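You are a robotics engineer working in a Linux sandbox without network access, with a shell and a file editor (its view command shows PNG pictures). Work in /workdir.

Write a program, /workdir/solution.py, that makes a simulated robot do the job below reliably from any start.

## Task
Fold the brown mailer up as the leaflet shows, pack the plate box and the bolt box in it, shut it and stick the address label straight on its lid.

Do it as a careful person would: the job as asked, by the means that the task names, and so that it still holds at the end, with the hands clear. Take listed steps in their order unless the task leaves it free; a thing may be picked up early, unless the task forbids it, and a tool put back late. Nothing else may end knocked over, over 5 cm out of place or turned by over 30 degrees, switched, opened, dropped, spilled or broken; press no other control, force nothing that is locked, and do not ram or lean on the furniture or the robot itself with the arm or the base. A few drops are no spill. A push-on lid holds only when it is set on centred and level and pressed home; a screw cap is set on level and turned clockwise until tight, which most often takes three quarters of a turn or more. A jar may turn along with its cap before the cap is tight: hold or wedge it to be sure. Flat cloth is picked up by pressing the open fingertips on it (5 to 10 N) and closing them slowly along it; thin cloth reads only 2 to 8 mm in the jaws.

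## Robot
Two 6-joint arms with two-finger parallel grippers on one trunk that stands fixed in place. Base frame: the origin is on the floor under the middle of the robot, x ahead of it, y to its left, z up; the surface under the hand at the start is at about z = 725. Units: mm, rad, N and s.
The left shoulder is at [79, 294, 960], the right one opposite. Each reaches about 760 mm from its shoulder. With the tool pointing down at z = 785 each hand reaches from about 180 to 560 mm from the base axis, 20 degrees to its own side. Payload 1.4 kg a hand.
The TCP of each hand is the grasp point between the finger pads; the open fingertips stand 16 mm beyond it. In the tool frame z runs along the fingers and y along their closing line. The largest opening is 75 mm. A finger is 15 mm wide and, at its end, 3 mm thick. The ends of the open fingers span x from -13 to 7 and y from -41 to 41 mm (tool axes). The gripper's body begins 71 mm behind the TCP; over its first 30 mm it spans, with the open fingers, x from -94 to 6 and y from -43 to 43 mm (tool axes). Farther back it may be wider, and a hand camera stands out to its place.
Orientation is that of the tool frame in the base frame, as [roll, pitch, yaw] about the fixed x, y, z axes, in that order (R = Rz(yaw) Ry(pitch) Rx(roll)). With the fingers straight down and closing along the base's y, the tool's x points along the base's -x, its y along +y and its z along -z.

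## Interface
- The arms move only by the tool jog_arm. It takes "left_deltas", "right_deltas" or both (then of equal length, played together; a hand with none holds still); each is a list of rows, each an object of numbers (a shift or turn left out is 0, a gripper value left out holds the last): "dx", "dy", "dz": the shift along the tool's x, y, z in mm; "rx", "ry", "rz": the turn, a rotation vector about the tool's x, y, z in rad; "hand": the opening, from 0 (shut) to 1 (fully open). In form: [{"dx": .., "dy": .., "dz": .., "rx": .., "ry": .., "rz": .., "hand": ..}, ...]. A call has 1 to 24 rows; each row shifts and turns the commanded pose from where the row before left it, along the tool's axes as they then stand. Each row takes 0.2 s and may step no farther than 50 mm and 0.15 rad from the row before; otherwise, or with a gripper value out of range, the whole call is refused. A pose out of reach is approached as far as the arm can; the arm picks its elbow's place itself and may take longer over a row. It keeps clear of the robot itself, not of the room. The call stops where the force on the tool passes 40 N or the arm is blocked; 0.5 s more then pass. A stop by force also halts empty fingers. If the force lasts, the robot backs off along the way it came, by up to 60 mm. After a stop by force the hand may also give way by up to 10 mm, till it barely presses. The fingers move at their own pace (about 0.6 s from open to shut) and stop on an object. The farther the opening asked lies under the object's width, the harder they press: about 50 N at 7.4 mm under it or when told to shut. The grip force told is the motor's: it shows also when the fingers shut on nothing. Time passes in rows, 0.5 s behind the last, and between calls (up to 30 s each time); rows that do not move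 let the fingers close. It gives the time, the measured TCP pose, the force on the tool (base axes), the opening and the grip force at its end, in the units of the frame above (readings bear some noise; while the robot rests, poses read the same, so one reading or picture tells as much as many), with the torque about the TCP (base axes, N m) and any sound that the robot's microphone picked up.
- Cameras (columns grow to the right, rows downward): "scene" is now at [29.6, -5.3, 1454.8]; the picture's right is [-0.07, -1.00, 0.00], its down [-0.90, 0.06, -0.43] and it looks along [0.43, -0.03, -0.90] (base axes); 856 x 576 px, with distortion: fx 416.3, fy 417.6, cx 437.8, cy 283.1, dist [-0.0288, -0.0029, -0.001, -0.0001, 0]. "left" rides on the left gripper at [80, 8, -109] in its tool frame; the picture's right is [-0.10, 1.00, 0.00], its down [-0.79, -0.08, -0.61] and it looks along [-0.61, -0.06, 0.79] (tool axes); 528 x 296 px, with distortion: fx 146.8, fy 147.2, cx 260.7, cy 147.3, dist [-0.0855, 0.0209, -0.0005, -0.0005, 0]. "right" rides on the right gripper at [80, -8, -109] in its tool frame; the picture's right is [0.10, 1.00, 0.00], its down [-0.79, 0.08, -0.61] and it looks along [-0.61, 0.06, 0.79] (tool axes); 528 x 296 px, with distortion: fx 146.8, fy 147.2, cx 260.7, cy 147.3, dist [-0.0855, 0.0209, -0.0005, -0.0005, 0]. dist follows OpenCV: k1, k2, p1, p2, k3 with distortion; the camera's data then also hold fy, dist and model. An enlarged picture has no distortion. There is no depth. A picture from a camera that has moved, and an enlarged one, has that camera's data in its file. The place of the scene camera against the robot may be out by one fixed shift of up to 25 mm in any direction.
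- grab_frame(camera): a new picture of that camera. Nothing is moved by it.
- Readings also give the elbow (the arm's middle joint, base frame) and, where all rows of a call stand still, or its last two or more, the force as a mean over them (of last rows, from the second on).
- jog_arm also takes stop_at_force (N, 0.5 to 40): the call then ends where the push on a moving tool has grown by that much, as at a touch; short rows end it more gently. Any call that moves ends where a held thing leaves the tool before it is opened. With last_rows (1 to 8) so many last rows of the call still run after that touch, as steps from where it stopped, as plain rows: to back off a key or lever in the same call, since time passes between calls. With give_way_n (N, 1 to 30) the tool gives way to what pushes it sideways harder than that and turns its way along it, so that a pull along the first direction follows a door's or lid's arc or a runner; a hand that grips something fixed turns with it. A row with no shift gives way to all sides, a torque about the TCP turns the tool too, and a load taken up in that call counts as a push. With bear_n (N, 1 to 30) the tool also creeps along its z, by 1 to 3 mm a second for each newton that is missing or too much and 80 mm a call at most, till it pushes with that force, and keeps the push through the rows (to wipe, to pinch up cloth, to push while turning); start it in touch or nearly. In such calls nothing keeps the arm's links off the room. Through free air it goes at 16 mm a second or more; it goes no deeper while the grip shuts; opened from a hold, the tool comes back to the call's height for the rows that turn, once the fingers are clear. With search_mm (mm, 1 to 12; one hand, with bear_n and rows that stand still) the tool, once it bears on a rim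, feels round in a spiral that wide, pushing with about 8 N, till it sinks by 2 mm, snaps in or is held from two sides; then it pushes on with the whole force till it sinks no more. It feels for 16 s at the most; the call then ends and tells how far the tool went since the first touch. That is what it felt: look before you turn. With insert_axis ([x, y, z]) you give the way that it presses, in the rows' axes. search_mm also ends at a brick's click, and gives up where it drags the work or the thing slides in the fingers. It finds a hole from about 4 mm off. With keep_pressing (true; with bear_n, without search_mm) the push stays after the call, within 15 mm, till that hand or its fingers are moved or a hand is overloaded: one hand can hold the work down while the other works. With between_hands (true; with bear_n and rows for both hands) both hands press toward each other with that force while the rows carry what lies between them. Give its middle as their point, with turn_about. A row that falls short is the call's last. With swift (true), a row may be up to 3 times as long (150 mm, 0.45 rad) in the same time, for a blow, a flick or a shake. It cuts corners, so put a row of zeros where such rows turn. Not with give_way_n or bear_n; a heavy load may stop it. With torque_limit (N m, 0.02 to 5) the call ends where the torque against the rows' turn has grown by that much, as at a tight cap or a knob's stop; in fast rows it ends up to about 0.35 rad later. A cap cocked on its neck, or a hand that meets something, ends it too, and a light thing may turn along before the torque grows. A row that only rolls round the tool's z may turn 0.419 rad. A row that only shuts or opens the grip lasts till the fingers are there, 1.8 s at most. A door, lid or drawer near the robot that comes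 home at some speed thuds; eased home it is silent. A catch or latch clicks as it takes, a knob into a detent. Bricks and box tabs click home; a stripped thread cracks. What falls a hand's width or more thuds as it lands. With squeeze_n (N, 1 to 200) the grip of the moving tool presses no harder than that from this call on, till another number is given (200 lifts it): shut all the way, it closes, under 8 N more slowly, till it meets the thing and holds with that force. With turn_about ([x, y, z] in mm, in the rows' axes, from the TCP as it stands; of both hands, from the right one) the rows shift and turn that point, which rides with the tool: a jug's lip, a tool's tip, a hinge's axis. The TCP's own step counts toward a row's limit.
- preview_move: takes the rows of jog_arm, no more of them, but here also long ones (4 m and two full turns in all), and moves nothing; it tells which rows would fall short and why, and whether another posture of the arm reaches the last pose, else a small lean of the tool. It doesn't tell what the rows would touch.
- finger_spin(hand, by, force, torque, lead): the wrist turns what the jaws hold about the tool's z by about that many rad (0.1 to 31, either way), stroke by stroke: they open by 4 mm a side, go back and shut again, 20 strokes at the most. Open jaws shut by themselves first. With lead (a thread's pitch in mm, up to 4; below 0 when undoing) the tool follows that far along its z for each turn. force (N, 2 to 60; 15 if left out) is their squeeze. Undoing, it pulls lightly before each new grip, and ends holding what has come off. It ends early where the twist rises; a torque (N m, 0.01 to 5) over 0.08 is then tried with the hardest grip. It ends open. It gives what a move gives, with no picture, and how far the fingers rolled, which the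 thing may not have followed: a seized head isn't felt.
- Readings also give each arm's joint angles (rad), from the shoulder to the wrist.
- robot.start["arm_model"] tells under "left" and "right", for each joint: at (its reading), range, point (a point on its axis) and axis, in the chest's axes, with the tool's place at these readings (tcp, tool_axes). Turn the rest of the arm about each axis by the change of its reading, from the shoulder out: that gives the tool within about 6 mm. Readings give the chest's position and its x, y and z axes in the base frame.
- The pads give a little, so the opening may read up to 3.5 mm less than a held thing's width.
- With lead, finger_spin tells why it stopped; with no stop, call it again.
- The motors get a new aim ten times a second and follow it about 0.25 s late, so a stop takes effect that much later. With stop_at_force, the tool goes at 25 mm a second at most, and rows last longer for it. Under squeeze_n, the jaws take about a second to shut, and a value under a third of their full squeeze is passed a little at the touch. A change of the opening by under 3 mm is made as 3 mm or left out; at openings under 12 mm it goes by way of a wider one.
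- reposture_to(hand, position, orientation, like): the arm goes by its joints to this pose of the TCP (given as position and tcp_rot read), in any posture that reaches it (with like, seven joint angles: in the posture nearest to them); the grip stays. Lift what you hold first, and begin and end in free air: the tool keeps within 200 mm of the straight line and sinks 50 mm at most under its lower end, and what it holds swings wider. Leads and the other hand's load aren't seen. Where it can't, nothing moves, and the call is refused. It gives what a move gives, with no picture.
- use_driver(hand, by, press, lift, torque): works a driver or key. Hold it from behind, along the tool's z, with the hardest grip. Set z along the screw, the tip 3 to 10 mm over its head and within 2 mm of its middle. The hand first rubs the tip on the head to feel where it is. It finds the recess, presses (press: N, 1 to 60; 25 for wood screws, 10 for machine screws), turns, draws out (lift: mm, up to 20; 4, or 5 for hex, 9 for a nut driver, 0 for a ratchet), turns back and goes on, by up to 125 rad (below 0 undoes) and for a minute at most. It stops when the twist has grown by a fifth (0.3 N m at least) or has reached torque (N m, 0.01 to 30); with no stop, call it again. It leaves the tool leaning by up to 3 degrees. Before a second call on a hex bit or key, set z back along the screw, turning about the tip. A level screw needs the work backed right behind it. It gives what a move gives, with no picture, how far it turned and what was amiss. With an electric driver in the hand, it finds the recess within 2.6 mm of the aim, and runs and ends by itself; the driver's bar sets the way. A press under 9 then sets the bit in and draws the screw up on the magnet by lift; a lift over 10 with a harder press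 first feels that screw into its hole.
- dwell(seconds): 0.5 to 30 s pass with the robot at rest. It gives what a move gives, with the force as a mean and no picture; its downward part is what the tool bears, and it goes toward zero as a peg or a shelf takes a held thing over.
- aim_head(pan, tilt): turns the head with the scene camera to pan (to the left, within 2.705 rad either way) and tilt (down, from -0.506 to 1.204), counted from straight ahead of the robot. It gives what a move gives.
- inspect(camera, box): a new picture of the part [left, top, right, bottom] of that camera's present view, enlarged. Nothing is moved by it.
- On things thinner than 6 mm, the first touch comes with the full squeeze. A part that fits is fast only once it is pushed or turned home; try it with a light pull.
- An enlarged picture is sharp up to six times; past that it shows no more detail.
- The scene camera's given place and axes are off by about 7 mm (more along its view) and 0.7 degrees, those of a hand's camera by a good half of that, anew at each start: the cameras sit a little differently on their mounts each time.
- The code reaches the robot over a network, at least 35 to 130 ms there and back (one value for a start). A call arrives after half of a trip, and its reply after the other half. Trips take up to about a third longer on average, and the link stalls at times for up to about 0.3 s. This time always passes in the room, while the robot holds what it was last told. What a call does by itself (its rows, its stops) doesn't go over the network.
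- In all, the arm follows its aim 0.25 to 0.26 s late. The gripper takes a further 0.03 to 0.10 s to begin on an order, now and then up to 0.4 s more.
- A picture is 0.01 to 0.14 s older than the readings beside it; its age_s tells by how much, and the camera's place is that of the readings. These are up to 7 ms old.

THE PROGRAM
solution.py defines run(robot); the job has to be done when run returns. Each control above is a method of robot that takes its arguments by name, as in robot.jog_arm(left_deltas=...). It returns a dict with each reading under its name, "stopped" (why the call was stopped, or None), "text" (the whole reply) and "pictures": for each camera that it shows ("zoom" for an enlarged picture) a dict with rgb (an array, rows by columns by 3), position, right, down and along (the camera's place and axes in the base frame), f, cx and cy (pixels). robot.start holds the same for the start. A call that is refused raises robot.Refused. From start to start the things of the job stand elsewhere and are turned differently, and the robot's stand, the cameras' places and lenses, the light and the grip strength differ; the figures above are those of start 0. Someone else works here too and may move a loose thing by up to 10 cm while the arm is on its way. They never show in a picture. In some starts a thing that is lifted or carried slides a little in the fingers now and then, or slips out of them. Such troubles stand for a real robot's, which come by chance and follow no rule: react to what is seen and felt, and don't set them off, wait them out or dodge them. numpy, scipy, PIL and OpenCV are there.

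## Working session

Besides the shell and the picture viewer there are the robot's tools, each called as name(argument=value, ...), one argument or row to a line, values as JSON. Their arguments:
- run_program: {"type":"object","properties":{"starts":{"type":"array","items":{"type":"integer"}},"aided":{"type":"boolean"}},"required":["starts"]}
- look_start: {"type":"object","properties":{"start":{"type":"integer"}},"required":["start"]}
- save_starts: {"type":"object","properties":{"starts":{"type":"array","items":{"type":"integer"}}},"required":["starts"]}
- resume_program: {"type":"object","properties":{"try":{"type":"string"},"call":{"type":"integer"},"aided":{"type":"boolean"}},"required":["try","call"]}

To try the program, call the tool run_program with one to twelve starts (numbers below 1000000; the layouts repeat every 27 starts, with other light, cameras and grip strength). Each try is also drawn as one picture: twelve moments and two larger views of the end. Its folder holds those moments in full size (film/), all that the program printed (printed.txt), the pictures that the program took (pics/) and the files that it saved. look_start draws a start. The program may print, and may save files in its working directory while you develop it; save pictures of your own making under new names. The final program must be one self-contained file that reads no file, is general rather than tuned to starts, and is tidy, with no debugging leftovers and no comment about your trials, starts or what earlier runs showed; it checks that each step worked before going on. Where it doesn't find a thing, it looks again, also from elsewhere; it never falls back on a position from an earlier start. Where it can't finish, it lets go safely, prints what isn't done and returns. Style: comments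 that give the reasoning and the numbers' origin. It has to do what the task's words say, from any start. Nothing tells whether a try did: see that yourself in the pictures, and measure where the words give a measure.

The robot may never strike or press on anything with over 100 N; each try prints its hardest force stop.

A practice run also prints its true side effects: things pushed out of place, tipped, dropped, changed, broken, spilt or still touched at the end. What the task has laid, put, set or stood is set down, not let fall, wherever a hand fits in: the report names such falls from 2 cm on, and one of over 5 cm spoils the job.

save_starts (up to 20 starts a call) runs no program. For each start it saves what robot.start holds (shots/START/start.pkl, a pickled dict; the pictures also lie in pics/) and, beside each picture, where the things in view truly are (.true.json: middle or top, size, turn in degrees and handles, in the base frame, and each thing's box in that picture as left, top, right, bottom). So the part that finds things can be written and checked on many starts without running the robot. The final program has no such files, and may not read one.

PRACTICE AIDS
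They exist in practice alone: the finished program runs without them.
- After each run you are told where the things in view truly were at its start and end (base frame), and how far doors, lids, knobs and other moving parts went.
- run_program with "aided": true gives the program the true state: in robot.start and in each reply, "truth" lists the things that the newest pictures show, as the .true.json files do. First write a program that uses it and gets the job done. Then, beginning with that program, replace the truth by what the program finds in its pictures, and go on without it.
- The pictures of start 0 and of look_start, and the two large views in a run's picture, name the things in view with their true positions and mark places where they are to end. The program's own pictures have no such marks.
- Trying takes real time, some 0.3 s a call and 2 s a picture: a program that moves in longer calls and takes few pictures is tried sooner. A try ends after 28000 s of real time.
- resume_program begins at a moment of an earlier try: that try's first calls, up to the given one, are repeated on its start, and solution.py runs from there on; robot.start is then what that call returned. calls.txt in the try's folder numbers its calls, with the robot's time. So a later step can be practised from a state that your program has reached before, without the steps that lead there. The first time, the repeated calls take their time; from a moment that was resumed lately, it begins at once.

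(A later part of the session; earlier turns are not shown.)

```bash
cd /workdir && cat src/n_place.py src/s_steps.py src/z_run.py
```

```text
    # ------------------------------------------------------------ holding the card down

    def holder(self, hand, panel, cost, work=(), shapes=()):
        """The best way for `hand` to stand with both fingertips on the rectangle `panel` (mailer frame), and
        its score. It keeps clear of the other hand's aims `work` and of the card as it is and in all `shapes`.
        `cost` rates a spot in mm."""
        rig, (x0, x1, y0, y1), z = self.rig, panel, CARD
        options = []
        for stance, tilt, azimuth in itertools.product((62,), (0, 12, 24, 36), range(0, 360, 30)):
            for camera in (azimuth, azimuth + 180) if tilt else (azimuth,):
                R = pointing(azimuth, tilt, camera)
                dx, dy = np.abs(R[:2, 1]) * stance / 2 + 8
                if x1 - x0 > 2 * dx and y1 - y0 > 2 * dy:
                    options += [Aim((x, y, z), R, stance) for x in np.arange(x0 + dx, x1 - dx, 15)
                                for y in np.linspace(y0 + dy, y1 - dy, 5)]
        price = np.array([0.1 * cost(*a.point[:2]) + 0.35 * np.degrees(np.arccos(-a.R[2, 2])) for a in options])
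        tcp, R = stack(options)
        margin = np.minimum(rig.margin(hand, self.mailer(tcp), self.mailer.R @ R), (self.mailer(tcp)[:, 0] - self.edge - 25) / 100)
        other, work = rig.arms[OTHER[hand]], [a.placed(self.mailer) for a in work] + [rig.aims[OTHER[hand]]]
        poses = [pose for a in work for pose in ((a.tcp, a.R), other.true(*other.command(a)))]
        balls = arm_balls(other, *map(np.array, zip(*poses)), max(a.opening or 0 for a in work))
        worker = cKDTree(balls[0].reshape(-1, 3)), np.tile(balls[1], len(poses))
        cards = np.vstack([card_points({**self.angles, **shape}) for shape in ({}, *shapes)])
        tree = cKDTree(np.vstack([self.mailer(cards[cards[:, 2] > z + 7]), *self.things.values()]))
        best = -1e9, None, 0, 0
        for i in sorted(np.flatnonzero(margin > 0.15), key=lambda i: price[i]):
            if 30 - price[i] < best[0]:
                break
            aim = options[i].placed(self.mailer)
            centres, radii = rig.balls(hand, aim, aim.opening)
            pressed = rig.arms[hand].command(aim.moved(0, force=-26 * UP))
            if rig.margin(hand, *pressed) < 0.08:
                continue
            distance, nearest = worker[0].query([centres, arm_balls(rig.arms[hand], *pressed, aim.opening)[0]], 12)
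            between = ((distance - worker[1][nearest]).min((0, 2)) - radii).min() - 3
            free = (tree.query([centres, centres + 25 * UP])[0] - radii).min() - 5
            score = min(between, 40) / 2 + 5 * min(between - 10, 0) + min(free, 20) / 2 + 5 * min(free - 7, 0) - price[i]
            if score > best[0]:
                best = score, options[i], free, between
        if best[1]:
            self.note(f"holder {hand} free {best[2]:.0f} apart {best[3]:.0f} at {best[1].point} z {best[1].R[:, 2] * 10} x {best[1].R[:, 0] * 10}")
        return best[:2]

    def hold(self, hand, *wishes, force=26):
        """Holds the card down; the wishes are those of `holder`."""
        stand = self.holder(hand, *wishes)[1]
        if stand is None:
            raise Blocked("no place to hold the card down")
        self.approach(hand, stand.moved(25 * UP))
        self.rig.press(hand, stand.placed(self.mailer), force)
        self.holding = hand

    def let_go(self, hand, rise=30):
        aim, self.holding = self.rig.aims[hand], None if self.holding == hand else self.holding
        self.rig.go({hand: [aim.moved(0), aim.moved(rise * UP)]}, step=15)

    # ------------------------------------------------------------ placing the mailer

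    def space(self, frames):
        """How far (mm) the card would be from other things, and its base from the table's edge, at each frame."""
        outline = card_points(self.angles)[::5, None]
        distance = self.obstacles(card=False).query(frames(outline), distance_upper_bound=60)[0].min(0)
        corners = frames(np.array(list(itertools.product(BASE[:2], BASE[2:], [0])))[:, None])
        return np.minimum(np.minimum(distance, 60), corners[..., 0].min(0) - self.edge + 15)

    def rate(self, frames, work):
        """The room (mm; 100 for a radian from the arms' limits) that `work` would have with the mailer at each frame."""
        rig, card, room = self.rig, cKDTree(card_points(self.angles)), self.space(frames) + 5
        # To brush a box that is yet to be packed does no harm, so the boxes count as 6 mm lower.
        things = cKDTree(np.vstack([cloud - 6 * UP * ("box" in name) for name, cloud in self.things.items()]))
        for hand in HANDS:
            arm = rig.arms[hand]
            if hand not in work and not self.locked:
                # It will have to hold the base down, which it can to 620 mm from its first joint.
                room = np.minimum(room, (620 - np.linalg.norm((frames(50 * SIDE[hand], 0, 0) - arm.foot)[:, :2], axis=1)) / 2)
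            for step in work.get(hand, ()):
                live = np.flatnonzero(room > -15)
                aim = step.placed(frames[live])
                centres, radii = arm_balls(arm, aim.tcp, aim.R, step.opening)
                rooms = [room[live], 100 * rig.margin(hand, aim.tcp, aim.R), 100 * rig.margin(hand, *arm.command(aim)) + 4,
                         (things.query(centres, distance_upper_bound=80)[0] - radii).min(1),
                         (card.query(frames[live].local(np.swapaxes(centres[:, -LINKS:], 0, 1)), distance_upper_bound=80)[0].T - radii[-LINKS:]).min(1) + 10]
                if step.tcp[2] < 25 and step.force[2] < -5:
                    rooms.append(aim.tcp[:, 0] - self.edge - 25)
                room[live] = np.min(rooms, 0)
        return room

    def worth(self, frames, work):
        """The room for `work`, where more than 20 mm add little and less than 10 count threefold."""
        return np.interp(self.rate(frames, work), (-100, 10, 20, 35), (-320, 10, 20, 26))

    def best_place(self, work):
        """The best frame for `work` that is not needlessly far away: its score, its worth and the frame."""
        def rated(*axes):
            x, y, yaw = np.reshape(np.meshgrid(*axes, indexing="ij"), (3, -1))
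            places = Frame(np.c_[x, y, 0 * x + self.table], yaw)
            way = 0.03 * np.linalg.norm(places.origin - self.mailer.origin, axis=1) + 0.08 * np.abs(wrap(yaw - self.mailer.yaw))
            return places, self.worth(places, together(work, self.handle())), way
        grid = range(340, 520, 15), range(-180, 290, 20), range(-130, -45, 8)
        places, worth, way = rated(*grid)
        # Places that are cut off by other things are a last resort.
        free = self.space(places) > 6
        regions = ndimage.label(free.reshape([*map(len, grid)]), np.ones((3, 3, 3)))[0].ravel()
        detour = 25 * (regions != regions[np.where(free, way, np.inf).argmin()])
        best = (worth - way - detour).argmax()
        steps = np.linspace(-1, 1, 7)
        places, worth, way = rated(places.origin[best, 0] + 15 * steps, places.origin[best, 1] + 20 * steps, places.yaw[best] + 8 * steps)
        return (worth - way).max() - detour[best], worth[(worth - way).argmax()], places[(worth - way).argmax()]

    def arrange(self, *works):
        """Moves the mailer, if need be, to where one of the `works` has room, and gives that work's number."""
        goal = None
        self.sight([name for name in SIZES if name in self.things])
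        for count in range(7):
            here = np.array([self.worth(self.mailer[None], work)[0] for work in works])
            if here.max() < 14 and goal is None:
                _, best, goal = max(map(self.best_place, works[:6]), key=lambda option: option[0])
            if goal is None or here.max() > min(best - 4, 14) - 2 * count:
                break
            self.note(f"arrange from {self.mailer.origin[:2]} {self.mailer.yaw:.0f} worth {here} to {goal.origin[:2]} {goal.yaw:.0f} worth {best:.0f}")
            try:
                (self.drag if self.handle() else self.slide)(self.route(goal))
            except Blocked as reason:
                self.note(f"BLOCKED arrange: {reason}")
                self.recover()
            self.review(place=(10, 4))
        self.note(f"arranged {self.mailer.origin[:2]} {self.mailer.yaw:.0f} worth {here}")
        if here.max() < -15:
            raise Blocked("there is no room")
        return int(here.argmax())

    def handle(self):
        """The pinch on a wall by which the box can be dragged, as work; none if it has to be slid."""
        if self.holding and self.rig.aims[self.holding].opening < 10:
            return {self.holding: [self.rig.aims[self.holding].placed(self.mailer.inverse())]}
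        return {"right": [front_grip()]} if len(self.locked) == 2 and self.bent("lid") < 45 else {}

    def bent(self, *creases):
        return sum(self.angles.get(name, 0.0) for name in creases)

    def route(self, goal):
        """Frames that lead the mailer to `goal` past the other things. It may turn either way round."""
        start, best = self.mailer, (np.inf,)
        shifts = np.array(list(itertools.product(range(-120, 121, 15), range(-120, 121, 15), [0])), float)
        links = (np.linalg.norm(shifts[:, None] - shifts, axis=-1) / 10) ** 2
        spin = wrap(goal.yaw - start.yaw)
        for angle in [spin] + [spin - 360 * np.sign(spin)] * int(abs(spin) > 90):
            parts = np.linspace(0, 1, int(max(abs(angle) / 10, np.linalg.norm(goal.origin - start.origin) / 25)) + 3)
            stations = [Frame(start.origin + (goal.origin - start.origin) * t + shifts, np.full(len(shifts), start.yaw + angle * t)) for t in parts]
            costs = [np.maximum(20 - self.space(f), 0) ** 2 + np.maximum(f.origin[:, 0] - 530, 0) ** 2 / 10 + 4 for f in stations]
            costs[0] = costs[-1] = np.where(shifts.any(1), np.inf, 0)
            chain, cost = cheapest_chain(costs, links)
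            best = min(best, (cost, [f[i] for f, i in zip(stations, chain)]), key=lambda b: b[0])
        self.note(f"route cost {best[0]:.0f} space {min(self.space(f[None])[0] for f in best[1]):.0f}")
        return best[1]

    def footholds(self, hand, stroke):
        """The best ways for a shut fingertip to stand on level card while the mailer goes through the frames
        `stroke`. For each its room (mm), its spot in the mailer's frame, and its aims as one array."""
        rig, poses, spots = self.rig, panel_poses(self.angles), []
        for name, (R, t) in poses.items():
            low, high = SAMPLES[name].min(0) + 22, SAMPLES[name].max(0) - 22
            if abs(R[2, 2]) > cos(4) and (low < high)[:2].all() and "wing" not in name:
                spots += [R @ vec(x, y, 0) + t + CARD / 2 * UP for x in (low[0], high[0]) for y in (low[1], high[1])]
        cards, things, options = card_points(self.angles), self.obstacles(card=False), []
        ways = [(0, 0), (90, 0), (0, 15), (0, 30)] + [(SIDE[hand] * a, t) for a in (45, 90) for t in (15, 30)]
        # Hands on spots close together have to lean apart.
        for spot, choice in itertools.product(spots, (ways, ways[-1:])):
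            raised, best = cKDTree(np.vstack([cards[cards[:, 2] > spot[2] + 7], 999 * UP])), (-np.inf,)
            for (azimuth, tilt), camera in itertools.product(choice, (0, 180)):
                R = pointing(azimuth, tilt, azimuth + camera)
                aim = Aim(stroke(spot), np.tile(R, (len(stroke.yaw), 1, 1)), 0)
                room = min(100 * rig.margin(hand, aim.tcp, aim.R).min(), aim.point[:, 0].min() - self.edge - 15, 25)
                if room - tilt / 6 > max(best[0], 0):
                    pulling = rig.arms[hand].command(aim.moved(0, force=7 * unit(np.gradient(aim.point, axis=0)) - 13 * UP))
                    centres, radii = rig.balls(hand, aim, 0)
                    free = np.minimum(things.query(centres)[0], raised.query(stroke.local(np.swapaxes(centres, 0, 1)))[0].T)
                    room = min(room, (free - radii).min(), 100 * rig.margin(hand, *pulling).min())
                    best = max(best, (room - tilt / 6, spot, aim), key=lambda b: b[0])
            options += [best] * int(best[0] > 2)
        return options

    def slide(self, frames):
        """Draws the mailer along `frames`, or the first of them, by a fingertip of each hand. One hand could
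        not turn it, since the card rubs on the table as far out as its panels reach."""
        rig, pair = self.rig, None
        self.release()
        self.park()
        for count in (12, 8, 5, 3, 2):
            stroke = Frame([f.origin for f in frames[:count]], [f.yaw for f in frames[:count]])
            worth = lambda left, right: min(left[0], right[0], 15) + min(np.linalg.norm(left[1] - right[1]), 280) / 8
            pairs = sorted(itertools.product(*[self.footholds(h, stroke) for h in HANDS]), key=lambda p: -worth(*p))
            between = lambda left, right: gap(rig.balls("left", left[2], 0), rig.balls("right", right[2], 0)).min()
            pair = next((p for p in pairs[:400] if worth(*p) > 24 and between(*p) > 45), None)
            if pair:
                break
        else:
            raise Blocked("the mailer is out of reach")
        self.note(f"slide {len(stroke.yaw)} of {len(frames)} worth {worth(*pair):.0f}", *[f"{p[0]:.0f} {p[1][:2]} {p[2].R[0, :, 2] * 10}" for p in pair])
        ways = {hand: [Aim(point, aim.R[0], 0) for point in aim.point] for hand, (_, _, aim) in zip(HANDS, pair)}
        self.travel("left", ways["left"][0].moved(25 * UP))
        self.approach("right", ways["right"][0].moved(25 * UP).placed(self.mailer.inverse()))
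        try:
            self.draw(ways, 13)
        finally:
            self.mailer = min(frames[:count], key=lambda f: sum(np.linalg.norm(f(p[1]) - rig.tip(h)) for h, p in zip(HANDS, pair)))
        self.park()

    def draw(self, ways, force=11):
        """Stands each hand of {hand: aims} on its first aim, and draws what lies under it along the others."""
        rig = self.rig
        for hand, way in ways.items():
            rig.press(hand, way[0], force)
        # The friction on the table, about 0.35, bends the soft arms back by 6 mm a newton. It is fed forward,
        # and what they still lag adds to the pull, up to what the fingertips' own friction can give.
        def pull(hand, way):
            wanted = 0.35 * force * way / (np.linalg.norm(way) + 2) + bias[hand]
            return wanted * min(0.62 * force / (np.linalg.norm(wanted) + 1e-9), 1)
        bias, last = {hand: np.zeros(3) for hand in ways}, len(ways["left"]) - 1
        lag = lambda hand, k: (ways[hand][k].point - rig.tip(hand, ways[hand][k].at)) * (1 - UP)
        for k in [*range(1, last)] + [last] * 8:
            ahead = {hand: lag(hand, k) for hand in ways}
            if k == last and max(map(np.linalg.norm, ahead.values())) < 3:
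                break
            rig.go({hand: ways[hand][k].moved(0, force=pull(hand, way) - force * UP) for hand, way in ahead.items()}, step=12)
            for hand in ways:
                bias[hand] = 0.9 * bias[hand] + 0.15 * lag(hand, k) * (not self.dry)
        self.note("slid", *[f"miss {lag(h, -1)} bias {bias[h]}" for h in ways])
        # Bent arms would shoot the load on as they lift.
        rest = {hand: rig.here(hand, way[0].at).moved(0, 0) for hand, way in ways.items()}
        rig.go({hand: [aim.moved(0, force=-force * UP), aim, aim.moved(30 * UP)] for hand, aim in rest.items()}, step=15)

    def drag(self, frames):
        """Moves the box along `frames` by the wall that a hand holds."""
        self.park()
        self.hold_front()
        rig, hand = self.rig, self.holding
        held = rig.aims[hand]
        grip = rig.here(hand, held.at).moved(0, held.opening, -3 * UP).placed(self.mailer.inverse())
        rig.go({hand: [grip.placed(frame) for frame in frames]}, step=15, swing=0.06)
        rig.go({hand: rig.aims[hand].moved(0, force=held.force)}, step=8)
        self.mailer = frames[-1]

    # ------------------------------------------------------------ folding

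    def play(self, hand, aims, **options):
        """Plays aims given in the mailer's frame. A hand that holds the card down leans against their push."""
        paths = {hand: [a.placed(self.mailer) for a in aims]}
        if self.holding == OTHER[hand]:
            stand = self.rig.aims[self.holding]
            paths[self.holding] = [stand.moved(0, force=stand.force * UP - 0.7 * a.force * (1 - UP))
                                   for a in paths[hand]]
        self.rig.go(paths, **options)

    # ------------------------------------------------------------ the steps and their checks

    def recover(self):
        """Opens the hands a little, backs them out along their fingers and upwards, and parks them."""
        for tries_left in (2, 1, 0):
            try:
                for hand in sorted(HANDS, key=lambda h: h == self.holding):
                    here = self.rig.here(hand).moved(0, min(self.rig.opening(hand) + 14, OPEN))
                    ways = [[here.moved(-back * here.R[:, 2]), here.moved(up * UP - back * here.R[:, 2])]
                            for back, up in ((35, 45), (35, 15), (10, 45), (0, 30))]
                    if here.point[2] < self.table + 260 and np.linalg.norm(here.point - self.home(hand).point) > 40:
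                        way = max(ways, key=lambda way: min(self.reach(hand, way), 0.03))
                        self.rig.go({hand: [here] * 3 + way}, step=12, squeeze_n=200)
                self.holding = None
                self.park()
                return
            except Blocked as reason:
                self.note(f"BLOCKED recover: {reason}")
                if not tries_left:
                    raise GiveUp("an arm is stuck") from None

    def review(self, *doubts, place=(6, 2)):
        """Measures the mailer anew, and searches for it if it is not where it was."""
        before = self.mailer, self.angles
        matched = self.look(*doubts, place=place)
        if matched < 0.6:
            self.release()
            self.park()
            options = [(matched, self.mailer, self.angles)]
            for shapes in itertools.product(*[(shapes[0], shapes[len(shapes) // 2], shapes[-1]) for shapes in doubts[:1]]):
                self.mailer, self.angles = before[0], {**before[1], **dict(*shapes)}
                self.mailer = self.search(self.view("scene"))[0]
                options.append((self.look(*doubts, place=(15, 4)), self.mailer, self.angles))
                if options[-1][0] > 0.7:
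                    break
            _, self.mailer, self.angles = max(options, key=lambda option: option[0])

    def ensure(self, what, done, step, *doubts, tries=4):
        """Takes `step` till a look at the mailer shows that it is `done`."""
        for count in range(tries + 1):
            if done():
                return
            if count == tries:
                raise GiveUp(what)
            self.begun(what, count)
            try:
                step()
                self.park()
            except Blocked as reason:
                self.note(f"BLOCKED {what}: {reason}")
                self.trace("blocked", "left")
                self.recover()
            self.review(*doubts)

    def persist(self, step):
        """Takes up a step again if a move between its checked parts was stopped. What is done is not redone."""
        for _ in range(3):
            try:
                return step()
            except Blocked as reason:
                self.note(f"BLOCKED step: {reason}")
                trouble = str(reason)
                self.recover()
        raise GiveUp(trouble)

    def finish(self):
        """Leaves the hands clear."""
        try:
            self.release()
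            self.park()
        except Blocked:
            with contextlib.suppress(GiveUp):
                self.recover()

    def begun(self, what, count):
        pass

    def get_ready(self):
        for seed in (1, 2, 3):
            self.park()
            self.find_mailer()
            self.note_room()
            if self.calibrate(seed):
                self.look()
                self.note_room()
                return
        raise GiveUp("the hands' cameras do not show the mailer")

    def note_room(self):
        view = self.view("scene")
        self.edge, self.things["leaflet"] = locate_edge(view, self.table), locate_leaflet(view, self.table)
        self.survey(list(SIZES))
        self.park()

    def within(self, low, high, crease):
        return lambda: low <= self.bent(crease) <= high

    def fold_walls(self):
        # The inner side walls can be pried only while nothing else stands in the hand's way.
        # A slight rise would spring back, and the look cannot tell it from none; so it goes by feel.
        for hand in HANDS:
            inner = f"{hand} inner"
            pries = [Pry(hand, crease(inner, {}), 61, way * AWAY, lean) for lean in (22, 40) for way in (1, -1)]
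            self.ensure(f"the {hand} side does not come off the table", lambda: inner in self.pried, lambda: self.start_flap(inner, pries, [44]))
        self.ensure("the front wall does not stand", self.within(66, 110, "front"), self.fold_front, sweep("front", 0, 100, 10), tries=5)
        moves = [BackFold(hand, self.angles) for hand in HANDS]
        hand = max(moves, key=lambda move: min(self.best_place(work)[0] for work in (move.pry.work, move.work))).hand
        self.ensure("the back wall does not stand", self.within(66, 110, "back"), lambda: self.fold_back(hand), sweep("back", 0, 100, 10),
                    sweep(f"{hand} wing", -20, 40), *[sweep(f"{side} back ear", -40, 20) for side in HANDS], tries=5)

    def fold_side(self, hand):
        if hand in self.locked:
            return
        move, wing = SideRoll(hand), f"{hand} wing"
        self.arrange(together(move.work, move.ear, self.handle() or move.stand))
        for wall in ("back", "front"):
            ear = f"{hand} {wall} ear"
            self.ensure(f"the {ear} is not folded in", self.within(72, 115, ear), lambda: self.fold_ear(hand, wall),
                        sweep(ear, -40, 120), sweep(wall, 60, 100, 10), sweep(wing, -20, 60))
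        for wall in ("back", "front"):
            self.ensure(f"the {wall} wall has sunk", self.within(73, 115, wall), lambda: self.right_wall(hand, wall), sweep(wall, 60, 100, 10), sweep(wing, -20, 60))
        self.ensure(f"the {wing} is in the way", self.within(-40, 14, wing), lambda: self.flatten_wing(hand), sweep(wing, -20, 60))
        if not self.handle():
            self.release()
        self.ensure(f"the {hand} side wall is not locked", lambda: hand in self.locked, lambda: self.close_side(hand),
                    [move.shape(up, over) for up, over in ((0, 20), (25, 40), (50, 40), (50, 70), (50, 100), (70, 140))],
                    *[sweep(wall, 70, 100, 10) for wall in ("back", "front")])

    def pack_boxes(self):
        for name in ("plate box", "bolt box"):
            self.ensure(f"the {name} is not packed", lambda: self.stowed(name), lambda: self.pack(name), tries=5)

    def shut(self):
        """Shuts the box at a place where the label can be laid on it too."""
        for hand in HANDS:
            wing = f"{hand} wing"
            self.ensure(f"the {wing} is not folded in", self.within(78, 110, wing), lambda: self.fold_wing(hand), sweep(wing, -20, 120))
        shutting = together(TuckFold(self.angles).work, LidFold({**self.angles, "tuck": 68}).work, {"right": [front_grip()]})
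        self.arrange(*[together(shutting, grip.work) for grip in self.label_grips()])
        self.ensure("the tuck is not folded", lambda: self.bent("tuck") > 50, self.fold_tuck, sweep("lid", -30, 30, 10), sweep("tuck", 0, 100))
        self.ensure("the lid is not shut", lambda: self.bent("lid") > 70, self.fold_lid, sweep("lid", 0, 90, 10))
        self.press_lid()

    def press_lid(self):
        self.ensure("the lid does not stay shut", lambda: self.bent("lid") > 86, lambda: self.dab([vec(0, -35, 64)], 11), sweep("lid", 60, 90, 10))

    def label(self):
        self.ensure("the label is not on the lid", self.labelled, self.stick_label, tries=5)
        label, pressed = self.blocks["label"], []
        spots = [self.mailer.local(label(x, y, 0)) for y in (25, 0, -25) for x in (-30, 0, 30)]
        self.ensure("the label is not pressed on", lambda: pressed, lambda: pressed.append(self.dab(spots, 11)), sweep("lid", 70, 90, 10))
        self.press_lid()
        self.survey(["label"])
        # Straight, to a careful eye, is within 5 degrees.
        if abs(wrap(self.blocks["label"].yaw - self.mailer.yaw)) > 5:
            raise GiveUp("the label does not lie straight")


def run(robot):
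    job = Job(robot)
    steps = {"find the mailer": job.get_ready, "raise front and back wall": job.fold_walls,
             "fold the left side": lambda: job.fold_side("left"), "fold the right side": lambda: job.fold_side("right"),
             "pack the boxes": job.pack_boxes, "shut the box": job.shut, "stick the label on": job.label}
    for count, step in enumerate(steps.values()):
        try:
            job.persist(step)
        except GiveUp as reason:
            print(f"Stopped because {reason}. Not done: {', '.join(list(steps)[count:])}.")
            break
    job.finish()
```

```bash
cd /workdir && cat src/o_fold.py
```

```text
    def track(self, hand, aims, stride=2, **options):
        """Plays pushes a few at a time, each time making up for how far the soft arm has fallen short.
        That is done along the push only: friction ties the finger to the card in the other ways."""
        bias = 0.0
        for k in range(0, len(aims), stride):
            part = aims[k:k + stride]
            self.play(hand, [a.moved(bias * unit(a.force), force=a.force) for a in part], **options)
            miss = part[-1].point - self.mailer.local(self.rig.tip(hand, part[-1].at))
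            bias = np.clip(bias + 0.7 * miss @ unit(part[-1].force) * (not self.dry), -20, 20)
            self.trace(f"miss {miss} bias {bias:.0f}", hand)

    def pry(self, move, rolls):
        """Rolls the hand by each of `rolls` (degrees). The first hold on the edge is only as deep as the card
        is thick; once the flap stays up a little, the finger can take it again from lower down."""
        rig, hand, hinge, stand, inner, wide = self.rig, move.hand, move.hinge, move.stand, move.inner, move.wide
        axis, push = self.mailer.R @ np.cross(hinge.flat, hinge.raised), -22 * UP
        # The squeeze draws the inner fingertip towards the crease, so the arm pulls against that.
        pull, rolls, shifts = push - 5 * self.mailer.R @ hinge.flat, list(rolls), [-1, -4, 2, -2, 0]
        rolled = lambda angle, opening, force: Aim(pivot.point, turn(axis * np.radians(angle)) @ pivot.R, opening, force, inner(max(opening, move.length + 2)))
        self.travel(hand, stand.moved(25 * UP).placed(self.mailer))
        while rolls and shifts:
            shift = shifts[0] * hinge.flat
            self.play(hand, [stand.moved(shift + 8 * UP)], step=8)
            miss = (stand.point + shift - self.mailer.local(rig.tip(hand, stand.at))) * (1 - UP)
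            both = Aim(stand.tcp + move.R @ inner(0) + shift + miss, move.R, wide, at=inner(0))
            self.play(hand, [both.moved(3 * UP), both, both.moved(0, force=-10 * UP)], step=8)
            for _ in range(2):
                rig.go({hand: rig.here(hand, inner(0.8 * wide)).moved(0, force=push)}, step=8)
            # The inner fingertip slides at about 14 N. The jaws are told an opening at which they press so
            # hard with that tip still inside the crease; left to shut, they would draw it onto the flap.
            rig.go({hand: [rig.aims[hand].moved(0, move.length + spare, pull) for spare in (4, 4, 0.5, 0.5)]}, squeeze_n=200)
            seated, pivot = rig.squeeze(hand) > 6, rig.here(hand, inner(move.length + 2))
            self.trace("seated", hand)
            rig.go({hand: [rolled(a, move.length + (0.5 if a < 20 else -2.6), pull) for a in np.linspace(0, rolls[0], 8)]}, swing=0.06)
            # A flap that has come up presses on the finger; only a wing is too soft for that to show.
            risen = rig.squeeze(hand) > 1.5 or seated and move.soft or self.dry
            self.trace("rolled", hand)
            rig.go({hand: [rolled(rolls[0], wide, push)] * 2 + [rolled(a, wide, push / 2) for a in np.linspace(rolls[0], 1, 4)]}, swing=0.1)
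            (rolls if risen else shifts).pop(0)
            self.let_go(hand, 14 if rolls else 45)
        if rolls:
            raise Blocked("the flap does not come up")

    def start_flap(self, name, moves, rolls=(26, 44)):
        """Pries the named flap in one of the given ways, while the other hand holds the base."""
        move = moves[self.arrange(*[move.work for move in moves])]
        self.hold(OTHER[move.hand], BASE, lambda x, y: abs(x + 40 * SIDE[move.hand]) + abs(y), move.work[move.hand], force=15)
        self.pry(move, rolls)
        self.let_go(OTHER[move.hand])
        self.angles[name] = 18
        self.pried.add(name)
        self.park()
        self.review(sweep(name, 0, 40))

    def fold_front(self):
        if self.bent("front") < 30:
            self.start_flap("front", [Pry(hand, crease("front", {}, x=SIDE[hand] * 45), 62, vec(-SIDE[hand], 0, 0), 35) for hand in HANDS])
        moves = [FrontFold(hand, self.bent("front")) for hand in HANDS]
        move = moves[self.arrange(*[move.work for move in moves])]
        hand = move.hand
        self.travel(hand, move.entry[0].placed(self.mailer))
        self.hold(OTHER[hand], BASE, lambda x, y: abs(x + SIDE[hand] * 30) + 2 * y, move.work[hand], move.shapes, force=22)
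        self.play(hand, move.entry, step=10)
        self.track(hand, move.arc, step=10)
        self.rig.wait(8)
        self.trace("over", hand)
        self.play(hand, move.out, step=15)
        self.angles["front"] = 81
        self.let_go(OTHER[hand])

    def fold_back(self, hand):
        move = BackFold(hand, self.angles)
        grip = move.grip
        if move.flat:
            self.start_flap(f"{hand} wing", [move.pry])
        self.arrange(move.work)
        self.travel(hand, move.entry[0].placed(self.mailer))
        self.hold(OTHER[hand], BASE, lambda x, y: abs(x) - 2 * y, move.first[::2], [{"back": a} for a in (70, 86)])
        self.play(hand, move.entry, step=10)
        self.play(hand, move.pinch[:-1], step=10)
        self.play(hand, move.pinch[-1:] * 3, squeeze_n=12)
        self.trace("pinched", hand)
        self.track(hand, move.first, step=12)
        self.trace("up", hand)
        # The lid would come down on a hand that stands on the base, so that hand moves to the side flap.
        self.play(hand, [grip(a) for a in (74, 64, 54, 44)], step=20)
        self.let_go(OTHER[hand], 70)
        self.angles["back"] = 44
        self.hold(OTHER[hand], FLAPS[OTHER[hand]], lambda x, y: abs(x), move.second[::2], [{"back": a} for a in (90, 110, 125, move.over)])
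        self.track(hand, move.second, step=12)
        self.rig.wait(8)
        self.trace("over", hand)
        self.play(hand, [grip(a) for a in np.linspace(move.over, 82, 7)], step=20)
        self.play(hand, [grip(82).moved(0, 30)] * 2, squeeze_n=200)
        self.play(hand, [grip(82).moved(-60 * grip(82).R[:, 2], 30)], step=15)
        self.angles.update({"back": 81, f"{hand} wing": 5})
        self.let_go(OTHER[hand])

    def pusher(self, hand, stations):
        """Aims for a shut fingertip at each station (point, push, the card's shape there; mailer frame).
        Of all chains of attitudes, it takes the one that keeps best clear of card, things and joint limits."""
        rig, R = self.rig, self.mailer.R @ ATTITUDES
        other, costs = rig.balls(OTHER[hand]), []
        for k, (point, push, shape) in enumerate(stations):
            tree = cKDTree(np.vstack([self.mailer(card_points(shape)), *self.things.values()]))
            # Neither edge of the triangular finger may pass through the card.
            edges = np.vstack([R @ edge for edge in (vec(0, 0, -1), unit(vec(-1, 0, -1)))])
            crossed = Card(self.mailer, shape).cast(self.mailer(point), edges).min(1).reshape(2, -1).min(0) < 100
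            cost = np.where(crossed, np.inf, 0.0)
            # The first station must also be open to a hand that comes in along its fingers.
            for back in (0,) if k else (0, 25, 55):
                tcp = self.mailer(point) - np.einsum("nij,nj->ni", R, leading(ATTITUDES, push)) - back * R[..., 2]
                margin = rig.margin(hand, tcp, R)
                cost += np.where(margin > 0.08, (40 * np.maximum(0.35 - margin, 0)) ** 2, np.inf)
                good = np.isfinite(cost)
                centres, radii = balls = arm_balls(rig.arms[hand], tcp[good], R[good], 0)
                free = np.minimum(tree.query(centres, distance_upper_bound=70)[0], centres[..., 2] - self.table) - radii
                # The farther a part is from the fingertip, the less sure its place.
                need = np.minimum(0.35 * (np.linalg.norm(centres - self.mailer(point), axis=-1) - 10), 25)
                cost[good] += (np.maximum(need - free, 0) ** 2 * 8 / (np.maximum(need, 0) + 3)).max(1) + np.maximum(45 - gap(balls, other), 0) ** 2
            costs.append(cost)
        chain, total = cheapest_chain(costs, SWING_COST)
        self.note(f"pusher cost {total:.0f}", *[f"{np.degrees(np.arctan2(*R[1::-1, 2])):.0f}/{np.degrees(np.arccos(-R[2, 2])):.0f}/{np.degrees(np.arctan2(*R[1::-1, 0])):.0f}" for R in ATTITUDES[chain]])
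        return [Aim(point, R, 0, push, leading(R, push)) for (point, push, _), R in zip(stations, ATTITUDES[chain])]

    def push_flap(self, hand, name, over, rest, spot, force, seconds=5):
        """Pushes the standing flap `name` to the angle `over` by a finger on `spot` (panel, x, y), keeps it
        there till the crease has set, and backs out. It should spring back to `rest`."""
        start = self.angles.get(name, 0)
        way = np.sign(over - start)

        def station(angle, behind, force):
            shape = {**self.angles, name: angle}
            point, normal = outside(shape, *spot, behind if way > 0 else -behind - CARD)
            return point, way * force * normal, shape
        angles = np.linspace(start + 5 * way, over, int(abs(over - start) / 14) + 2)
        first, *arc = self.pusher(hand, [station(start, 18, 1e-3)] + [station(a, 0, force) for a in angles])
        clear = first.moved(-55 * first.R[:, 2])
        self.approach(hand, clear)
        self.play(hand, [first], step=15)
        self.track(hand, arc, 3, step=12)
        self.rig.wait(seconds)
        self.play(hand, [a.moved(0) for a in arc[::-1]] + [first, clear], step=25)
        self.angles[name] = rest
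        self.trace("done", hand)

    def fold_ear(self, hand, wall):
        name, holds = f"{hand} {wall} ear", self.holding
        if not holds:
            self.hold(OTHER[hand], FLAPS[OTHER[hand]], lambda x, y: abs(x), force=20)
        self.push_flap(hand, name, 158, 90, (name, SIDE[hand] * 149, 86 if wall == "back" else -86), 1.0)

    def right_wall(self, hand, wall):
        spot = (f"{hand} wing", SIDE[hand] * 128, 195) if wall == "back" else ("front", SIDE[hand] * 70, -108)
        self.push_flap(hand, wall, 96, 79, spot, 1.0 if wall == "back" else 3.0, 1)

    def flatten_wing(self, hand):
        name = f"{hand} wing"
        self.push_flap(hand, name, -15, 0, (name, SIDE[hand] * 135, 195), 1.2, 4)

    def roll_side(self, hand):
        move = SideRoll(hand, self.bent(f"{hand} outer"), self.bent(f"{hand} top", f"{hand} inner"))
        rig, root = self.rig, move.root
        self.travel(hand, move.entry[0].placed(self.mailer))
        if not self.holding:
            self.hold(OTHER[hand], BASE, lambda x, y: abs(x + 50 * SIDE[hand]) + abs(y), move.work[hand], [move.shape(90, 90)], force=20)
        self.look()
        self.play(hand, move.entry, step=10)
        self.track(hand, move.lift, 4, step=12)
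        self.trace("lifted", hand)
        self.track(hand, move.bend, step=10)
        # The inner wall passes the ears only while the outer one stands within 84 to 91 degrees.
        for shift in np.outer((0, 3, -3, 6, -6), root.flat):
            bias = np.zeros(3)
            for aim in move.close[:-3]:
                for _ in range(3):
                    self.play(hand, [aim.moved(bias + shift, force=aim.force)], step=6)
                    miss = aim.point + shift - self.mailer.local(rig.tip(hand, fingertip(aim.R, root.flat, rig.opening(hand))))
                    bias = np.clip(bias + 0.8 * miss * (1, 0, 0.6) * (not self.dry), (-15, 0, -5), (15, 0, 8))
                    if abs(miss[0]) < 1.6 and miss[2] > -4:
                        break
                if miss[2] < -8:
                    self.trace(f"jam {miss}", hand)
                    break
            else:
                break
        self.play(hand, [a.moved(bias * (1, 0, 0) + shift, force=a.force) for a in move.close[-3:]], step=6)
        return move

    def latch_side(self, move, latched):
        """Rolling the hand about its palm works as a cam, and brings the tabs over their slots."""
        rig, hand = self.rig, move.hand
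        x, y = self.mailer.local(rig.tip(hand, PALM))[0], move.palm[1]

        def press(roll, force, squeeze, opening=0):
            """The hand sinks as the wall gives, so the force is fed forward from where it has got to."""
            palm = np.clip(self.mailer.local(rig.tip(hand, PALM)), (x, y - 9, 0), (x, y + 5, np.inf))
            aim = Aim(palm, move.attitude(roll), opening, -force * UP, PALM).placed(self.mailer)
            if rig.margin(hand, *rig.arms[hand].command(aim)) > 0.02 or roll < 10:
                try:
                    rig.go({hand: [aim] * 3}, step=8, swing=0.04, squeeze_n=squeeze)
                except Blocked as reason:
                    # From about 28 N on the robot takes a press on the wall for a blocked arm.
                    if "blocked" not in str(reason):
                        raise
            return palm[2] - self.mailer.local(rig.tip(hand, PALM))[2]
        press(0, 8, 35, 13)
        for force, squeeze in ((22, 24), (22, 32), (25, 24), (25, 32)):
            for part in (0.5, 0.8, 1, 1, 1, 1):
                if latched() or press(7, part * force, 9) < 2.5 and part == 1:
                    break
            # Outer wall, ears and inner wall read 9 mm or more.
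            if rig.opening(hand) < 7.5 and not latched() and not self.dry:
                raise Blocked("the side wall is not between the fingers")
            for roll in (3, 9, 14, 19, 23, 27):
                if not latched():
                    press(roll, force, squeeze)
        self.trace(f"latch {roll} {force} clicks {rig.clicks}", hand)
        rig.clicks += self.dry
        if not latched():
            raise Blocked("the tabs do not click")
        press(3, 20, 200, 22)
        # The hand stays on the finished wall, to hold the box and to move it.
        self.release()
        press(3, 14, 200, 4)
        press(8, 14, 200, 4)
        self.holding = hand

    def close_side(self, hand):
        """The tabs' click is the proof of a locked wall; its folds hide each other from the camera."""
        clicks = self.rig.clicks

        def latched():
            if self.rig.clicks > clicks:
                self.locked.add(hand)
                self.angles.update(locked_shape([hand]))
            return hand in self.locked
        try:
            self.latch_side(self.roll_side(hand), latched)
        finally:
            latched()

    def release(self):
        """Takes the hand that holds the mailer off it."""
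        rig, hand = self.rig, self.holding
        if not hand:
            return
        aim = rig.aims[hand]
        if np.array_equal(aim.at, PALM):
            # The fingers reach deep down both faces of the wall, so they leave it in their own plane.
            here = rig.here(hand, PALM)
            up = unit(UP - here.R[:, 1] * here.R[2, 1])
            rig.go({hand: [here.moved(0, 32, aim.force)] * 3 + [here.moved(0, 32), here.moved(25 * up, 32)]}, step=8)
        elif aim.opening == 0:
            rig.go({hand: [aim.moved(0)] + [aim.moved(0, 24)] * 2}, step=8)
        self.let_go(hand, 70)
        self.travel(hand, self.home(hand))
```

```bash
cd /workdir && cat src/f_label.py src/r_label.py && sed -n 1,75p src/d_see.py
```

```text
# ---------------------------------------------------------------- holding the label

# Where the leaflet shows the label's middle: on the shut lid, clear of the print by its hinge (mailer frame).
LABEL_SPOT = vec(4, -9, 64)
# The label stands 25 mm over its feeder's edge, and the fingers take about half of that.
OVERHANG, BITE = 25, 13
# The fingers' slope as they lay the label down; at this the scene camera still sees its face.
SLOPE = 28
# The label lets go of its feeder once it is bent back by this much; at half of it the feeder is dragged along.
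PEEL = 69


class LabelGrip:
    """A pinch on a corner of the label's overhang; from a corner it peels easily, from the middle it lifts
    the feeder. All aims are in the frame of the label lying flat."""

    def __init__(self, corner, lean, flip):
        self.corner, self.lean, self.flip = corner, lean, flip
        self.hinge = Hinge(vec(32 * corner, OVERHANG - SIZES["label"][1] / 2, 0), vec(0, -1, 0))
        self.work = {"right": [aim.moved(LABEL_SPOT) for aim in self.laying()[::2]]}

    def finger(self, point, angle, opening):
        """The tip of the finger on the glued side at `point`."""
        R = self.hinge.astride(angle, vec(-1, 0, 0), self.lean) @ yawed(self.flip)
        return Aim(point, R, opening, at=TIP - vec(0, np.sign(R[:, 1] @ self.hinge.normal(angle)) * opening / 2, 0))

    def pinching(self, angle, opening=0):
        return self.finger(self.hinge.at(angle, OVERHANG - BITE), angle, opening)

    def hooking(self, angle=PEEL):
        """The lower finger meets the label's edge and carries it up round the feeder's edge, with the
        upper one opened just enough to pass over the feeder."""
        hinge, opening = self.hinge, min((BITE * sin(angle) + 18) / cos(angle), OPEN)
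        arc = [hinge.at(a, OVERHANG - 1) - BITE * hinge.along(angle) for a in np.linspace(0, angle, 5)]
        before = arc[0] - 8 * hinge.normal(angle)
        return [self.finger(point, angle, opening) for point in (before + 25 * hinge.along(angle), before, *arc)]

    def peeling(self, angle=PEEL):
        return [self.pinching(angle).moved(vec(0, back, up)) for back, up in ((3, 8), (28, 45), (28, 75))]

    def held(self):
        """The label in the tool's frame: it stands out flat between the fingers."""
        aim = self.pinching(0)
        return Block(-aim.tcp @ aim.R, aim.R.T, SIZES["label"])

    def laying(self):
        """The far edge comes down first, then the label is rolled down towards the fingers."""
        span = SIZES["label"][1] - OVERHANG
        arc = [self.pinching(SLOPE).moved(span * vec(0, 1 - cos(a), sin(a))) for a in np.linspace(SLOPE, 0, 4)]
        return [arc[0].moved(15 * UP), *arc, arc[-1].moved(vec(0, -25, 0)), arc[-1].moved(vec(0, -45, 30))]

    # ------------------------------------------------------------ labelling

    def label_grips(self):
        """The right hand's best grips on the label where it lies."""
        feeder, options = Frame(self.blocks["label"].centre, self.blocks["label"].yaw), []
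        tree = cKDTree(np.vstack([cloud for name, cloud in self.things.items() if name != "label"]))
        for corner, lean, flip in itertools.product((1, -1), range(-45, 46, 15), (0, 180)):
            grip = LabelGrip(corner, lean, flip)
            aims = [a.placed(feeder) for a in (*grip.hooking(), *grip.peeling())]
            room = min(100 * self.reach("right", aims), self.clearance("right", aims, tree).min() + 16)
            # A corner from which the label would not peel comes last.
            options.append((min(room, 15) - 0.05 * abs(lean - 20 * corner) - 6 * self.peels.count(corner), grip))
        options.sort(key=lambda option: -option[0])
        self.note("label grips", *[f"{s:.0f}:{g.corner}/{g.lean}/{g.flip}" for s, g in options[:6]])
        return [grip for score, grip in options if score > options[0][0] - 5]

    def take_label(self, grip):
        rig, hand, block = self.rig, "right", self.blocks["label"]
        feeder = Frame(block.centre, block.yaw)
        hover, *hook = grip.hooking()
        self.travel(hand, hover.placed(feeder))
        mend = rig.settle(hand, hover.placed(feeder))
        view = self.view(hand)
        seen, matched, whole = fit_block(view, "label", block, (8, 8, 2, 0, 0, 4))
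        self.note(f"hover {(seen.centre - block.centre) * 10} {seen.yaw - block.yaw:.1f} share {matched:.2f} {whole:.2f}")
        self.seen_block(view, seen)
        if matched < 0.7:
            raise Blocked("the label has been moved")
        feeder = Frame(seen.centre, seen.yaw)
        self.peels.append(grip.corner)
        rig.go({hand: [mend(a.placed(feeder)) for a in hook]}, step=5)
        self.trace("hooked", hand)
        rig.go({hand: [mend(grip.pinching(PEEL, w).placed(feeder)) for w in np.r_[np.linspace(hover.opening, 0, 8), 0, 0]]}, squeeze_n=200)
        self.trace("pinched", hand)
        for aim in grip.peeling():
            rig.go({hand: mend(aim.placed(feeder))}, step=4)
            # A label that holds on keeps the soft arm back.
            self.note(f"peel lag {feeder.local(rig.tip(hand, aim.at)) - aim.point}")
            if np.linalg.norm(rig.tip(hand, aim.at) - feeder(aim.point)) > 22:
                rig.go({hand: [mend(grip.pinching(PEEL, w).placed(feeder)) for w in (0, 20, 20)]}, step=6)
                raise Blocked("the label does not peel")
        self.trace("peeled", hand)
        del self.things["label"]

    def dab(self, points, force):
        """Presses on each of the points (mailer frame) with a shut fingertip of the left hand. It draws
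        towards the front as it does so: a push the other way lets the tuck jump out."""
        rig, options = self.rig, [[Aim(p, R, 0, at=fingertip(R, UP, -2)).placed(self.mailer) for p in points] for R in ATTITUDES if R[2, 2] < -0.85]
        aims = max(options, key=lambda aims: min(self.reach("left", [a.moved(up * UP) for a in aims for up in (0, 50)]), 0.3) - 0.3 * aims[0].R[2, 2])
        self.approach("left", aims[0].moved(35 * UP).placed(self.mailer.inverse()))
        mend, push = rig.settle("left", aims[0].moved(15 * UP)), self.mailer.R @ vec(0, -2.5, -force)
        for aim in map(mend, aims):
            rig.go({"left": [aim.moved(12 * UP), aim, aim.moved(0, force=-6 * UP)] + [aim.moved(0, force=push)] * 3 + [aim, aim.moved(12 * UP)]}, step=10)
        self.let_go("left", 35)

    def lay_label(self, grip):
        rig, hand, spot = self.rig, "right", Frame(self.mailer(LABEL_SPOT), self.mailer.yaw)
        hover, *lay = [a.placed(spot) for a in grip.laying()]
        held = grip.held()
        self.carry(hand, held, grip.laying()[0].moved(LABEL_SPOT + 25 * UP))
        mend = rig.settle(hand, hover)
        p, R = rig.pose(hand)
        block = Block(p + R @ held.centre, R @ held.R, held.size)
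        view = self.view("scene", block.points())
        seen, matched, whole = fit_block(view, "label", block, (8, 8, 1, 2, 2, 8))
        self.note(f"held {(seen.centre - block.centre) @ block.R * 10} {np.degrees(rotvec(block.R.T @ seen.R)) * 10} share {matched:.2f} {whole:.2f}")
        self.seen_block(view, seen)
        if whole < 0.3:
            if not self.sight(["label"]) and np.linalg.norm(self.blocks["label"].centre - block.centre) > 100:
                raise Blocked("the label is not in the hand")
            seen = block
        # Slide and turn the hand in the label's plane till the label lies as planned.
        slip = Frame((seen.centre - block.centre) @ block.R * (1 - UP), np.degrees(rotvec(block.R.T @ seen.R))[2])
        undo = Frame(-slip.origin @ slip.R, -slip.yaw)
        aims = [mend(a.placed(undo).placed(spot)) for a in grip.laying() + [grip.pinching(SLOPE, 20)]]
        rig.go({hand: aims[0]})
        self.trace("hover", hand)
        rig.go({hand: aims[1:5]}, step=4)
        self.trace("laid", hand)
        rig.go({hand: [aims[-1]] * 3})
        self.trace("open", hand)
        rig.go({hand: [aims[-1].moved(a.point - aims[4].point) for a in aims[5:7]]}, step=5)
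        self.trace("away", hand)

    def stick_label(self):
        self.survey(["label"])
        grips = self.label_grips()
        grip = grips[self.arrange(*[grip.work for grip in grips])]
        self.take_label(grip)
        self.lay_label(grip)

    def labelled(self):
        self.survey(["label"])
        return self.contains(self.blocks["label"])


# ---------------------------------------------------------------- pictures

class View:
    """A picture with its camera. `balls` are the parts of the robot that may hide things in it, as may `card`."""

    def __init__(self, picture, balls, error=(np.eye(3), np.zeros(3)), card=None):
        rgb = cv2.GaussianBlur(picture["rgb"].astype(np.float32), (0, 0), 0.7)
        total = rgb.sum(-1) + 30
        # Card differs from table and robot by its warm hue, in shadows too; its faces differ by light.
        self.rgb, self.warm, self.light = rgb, (rgb[..., 0] - rgb[..., 2]) / total, np.log(total)
        self.size = vec(rgb.shape[1], rgb.shape[0])
        u, _, v = np.linalg.svd(np.column_stack([picture[k] for k in ("right", "down", "along")]))
        self.told = np.array(picture["position"], float), u @ v
        self.eye, self.R, self.balls = error[0] @ self.told[0] + error[1], error[0] @ self.told[1], balls
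        self.focal, self.centre = vec(picture["f"], picture.get("fy", picture["f"])), vec(picture["cx"], picture["cy"])
        self.dist = np.array(picture.get("dist", np.zeros(5)), float)
        self.card = card

    def project(self, points):
        p = (points - self.eye) @ self.R
        x, y = np.moveaxis(p[..., :2] / np.maximum(p[..., 2:], 1e-3), -1, 0)
        k1, k2, p1, p2, k3 = self.dist
        r2 = x * x + y * y
        g = 1 + np.minimum(r2, 6) * (k1 + np.minimum(r2, 6) * k2)
        bent = np.stack([x * g + 2 * p1 * x * y + p2 * (r2 + 2 * x * x), y * g + p1 * (r2 + 2 * y * y) + 2 * p2 * x * y], -1)
        return np.clip(self.centre + self.focal * bent, -9999, 9999)

    def rays(self, pixels):
        seen = (np.asarray(pixels, float).reshape(-1, 1, 2) - self.centre) / self.focal
        flat = cv2.undistortPointsIter(seen, np.eye(3), self.dist, None, None, (3, 30, 1e-6)).reshape(-1, 2)
        return unit(np.c_[flat, np.ones(len(flat))] @ self.R.T)

    def on_level(self, pixels, z):
        rays = self.rays(pixels)
        return self.eye + rays * ((z - self.eye[2]) / rays[:, 2:])

    def sample(self, image, pixels):
        """The image's values at pixels of shape (rows, columns, 2)."""
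        return cv2.remap(image, pixels.astype(np.float32), None, cv2.INTER_LINEAR, borderMode=cv2.BORDER_REPLICATE)

    def shows(self, points, margin=4):
        """Which points lie in the picture, with no part of the robot before them."""
        pixels, sight = self.project(points), points - self.eye
        inside = ((pixels > 4) & (pixels < self.size - 5)).all(-1) & (sight @ self.R[:, 2] > 15)
        centres, radii = self.balls[0] - self.eye, self.balls[1] + margin
        far = np.linalg.norm(centres, axis=1) > radii + 12      # the camera's own housing hides nothing
        centres, radii, length = centres[far], radii[far], np.linalg.norm(sight, axis=-1)[:, None]
        along = np.clip(sight @ centres.T / length, 0, length)
        squared = (centres ** 2).sum(1) - 2 * along * (sight @ centres.T / length) + along ** 2
        if self.card is not None:
            inside &= self.card.cast(self.eye, unit(sight)).min(1) > length[:, 0] - 5
        return inside & (squared > radii ** 2).all(1)

    def move(self, shift, rotation):
        self.eye, self.R = self.eye + shift, turn(rotation) @ self.R

    def error(self):
        """The rigid motion from where the camera was said to be to where it is now taken to be."""
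        Q = self.R @ self.told[1].T
        return Q, self.eye - Q @ self.told[0]

    def gradient(self, points, normals):
        """How the points' pictures move along the picture's `normals` per mm in space."""
        steps = self.project(points[:, None] + 0.1 * np.eye(3)) - self.project(points)[:, None]
        return (steps * normals[:, None]).sum(-1) / 0.1

    def profiles(self, image, pixels, normals, reach):
        """The image's slope across edges, from `reach` pixels inside to as many outside."""
        across = np.arange(-reach - 1, reach + 2)[:, None] * normals[:, None]
        along = normals[:, None, ::-1] * (1, -1)
        values = sum(self.sample(image, pixels[:, None] + across + k * along) for k in (-1.5, 0, 1.5)) / 3
        return values[:, 2:] - values[:, :-2]
```

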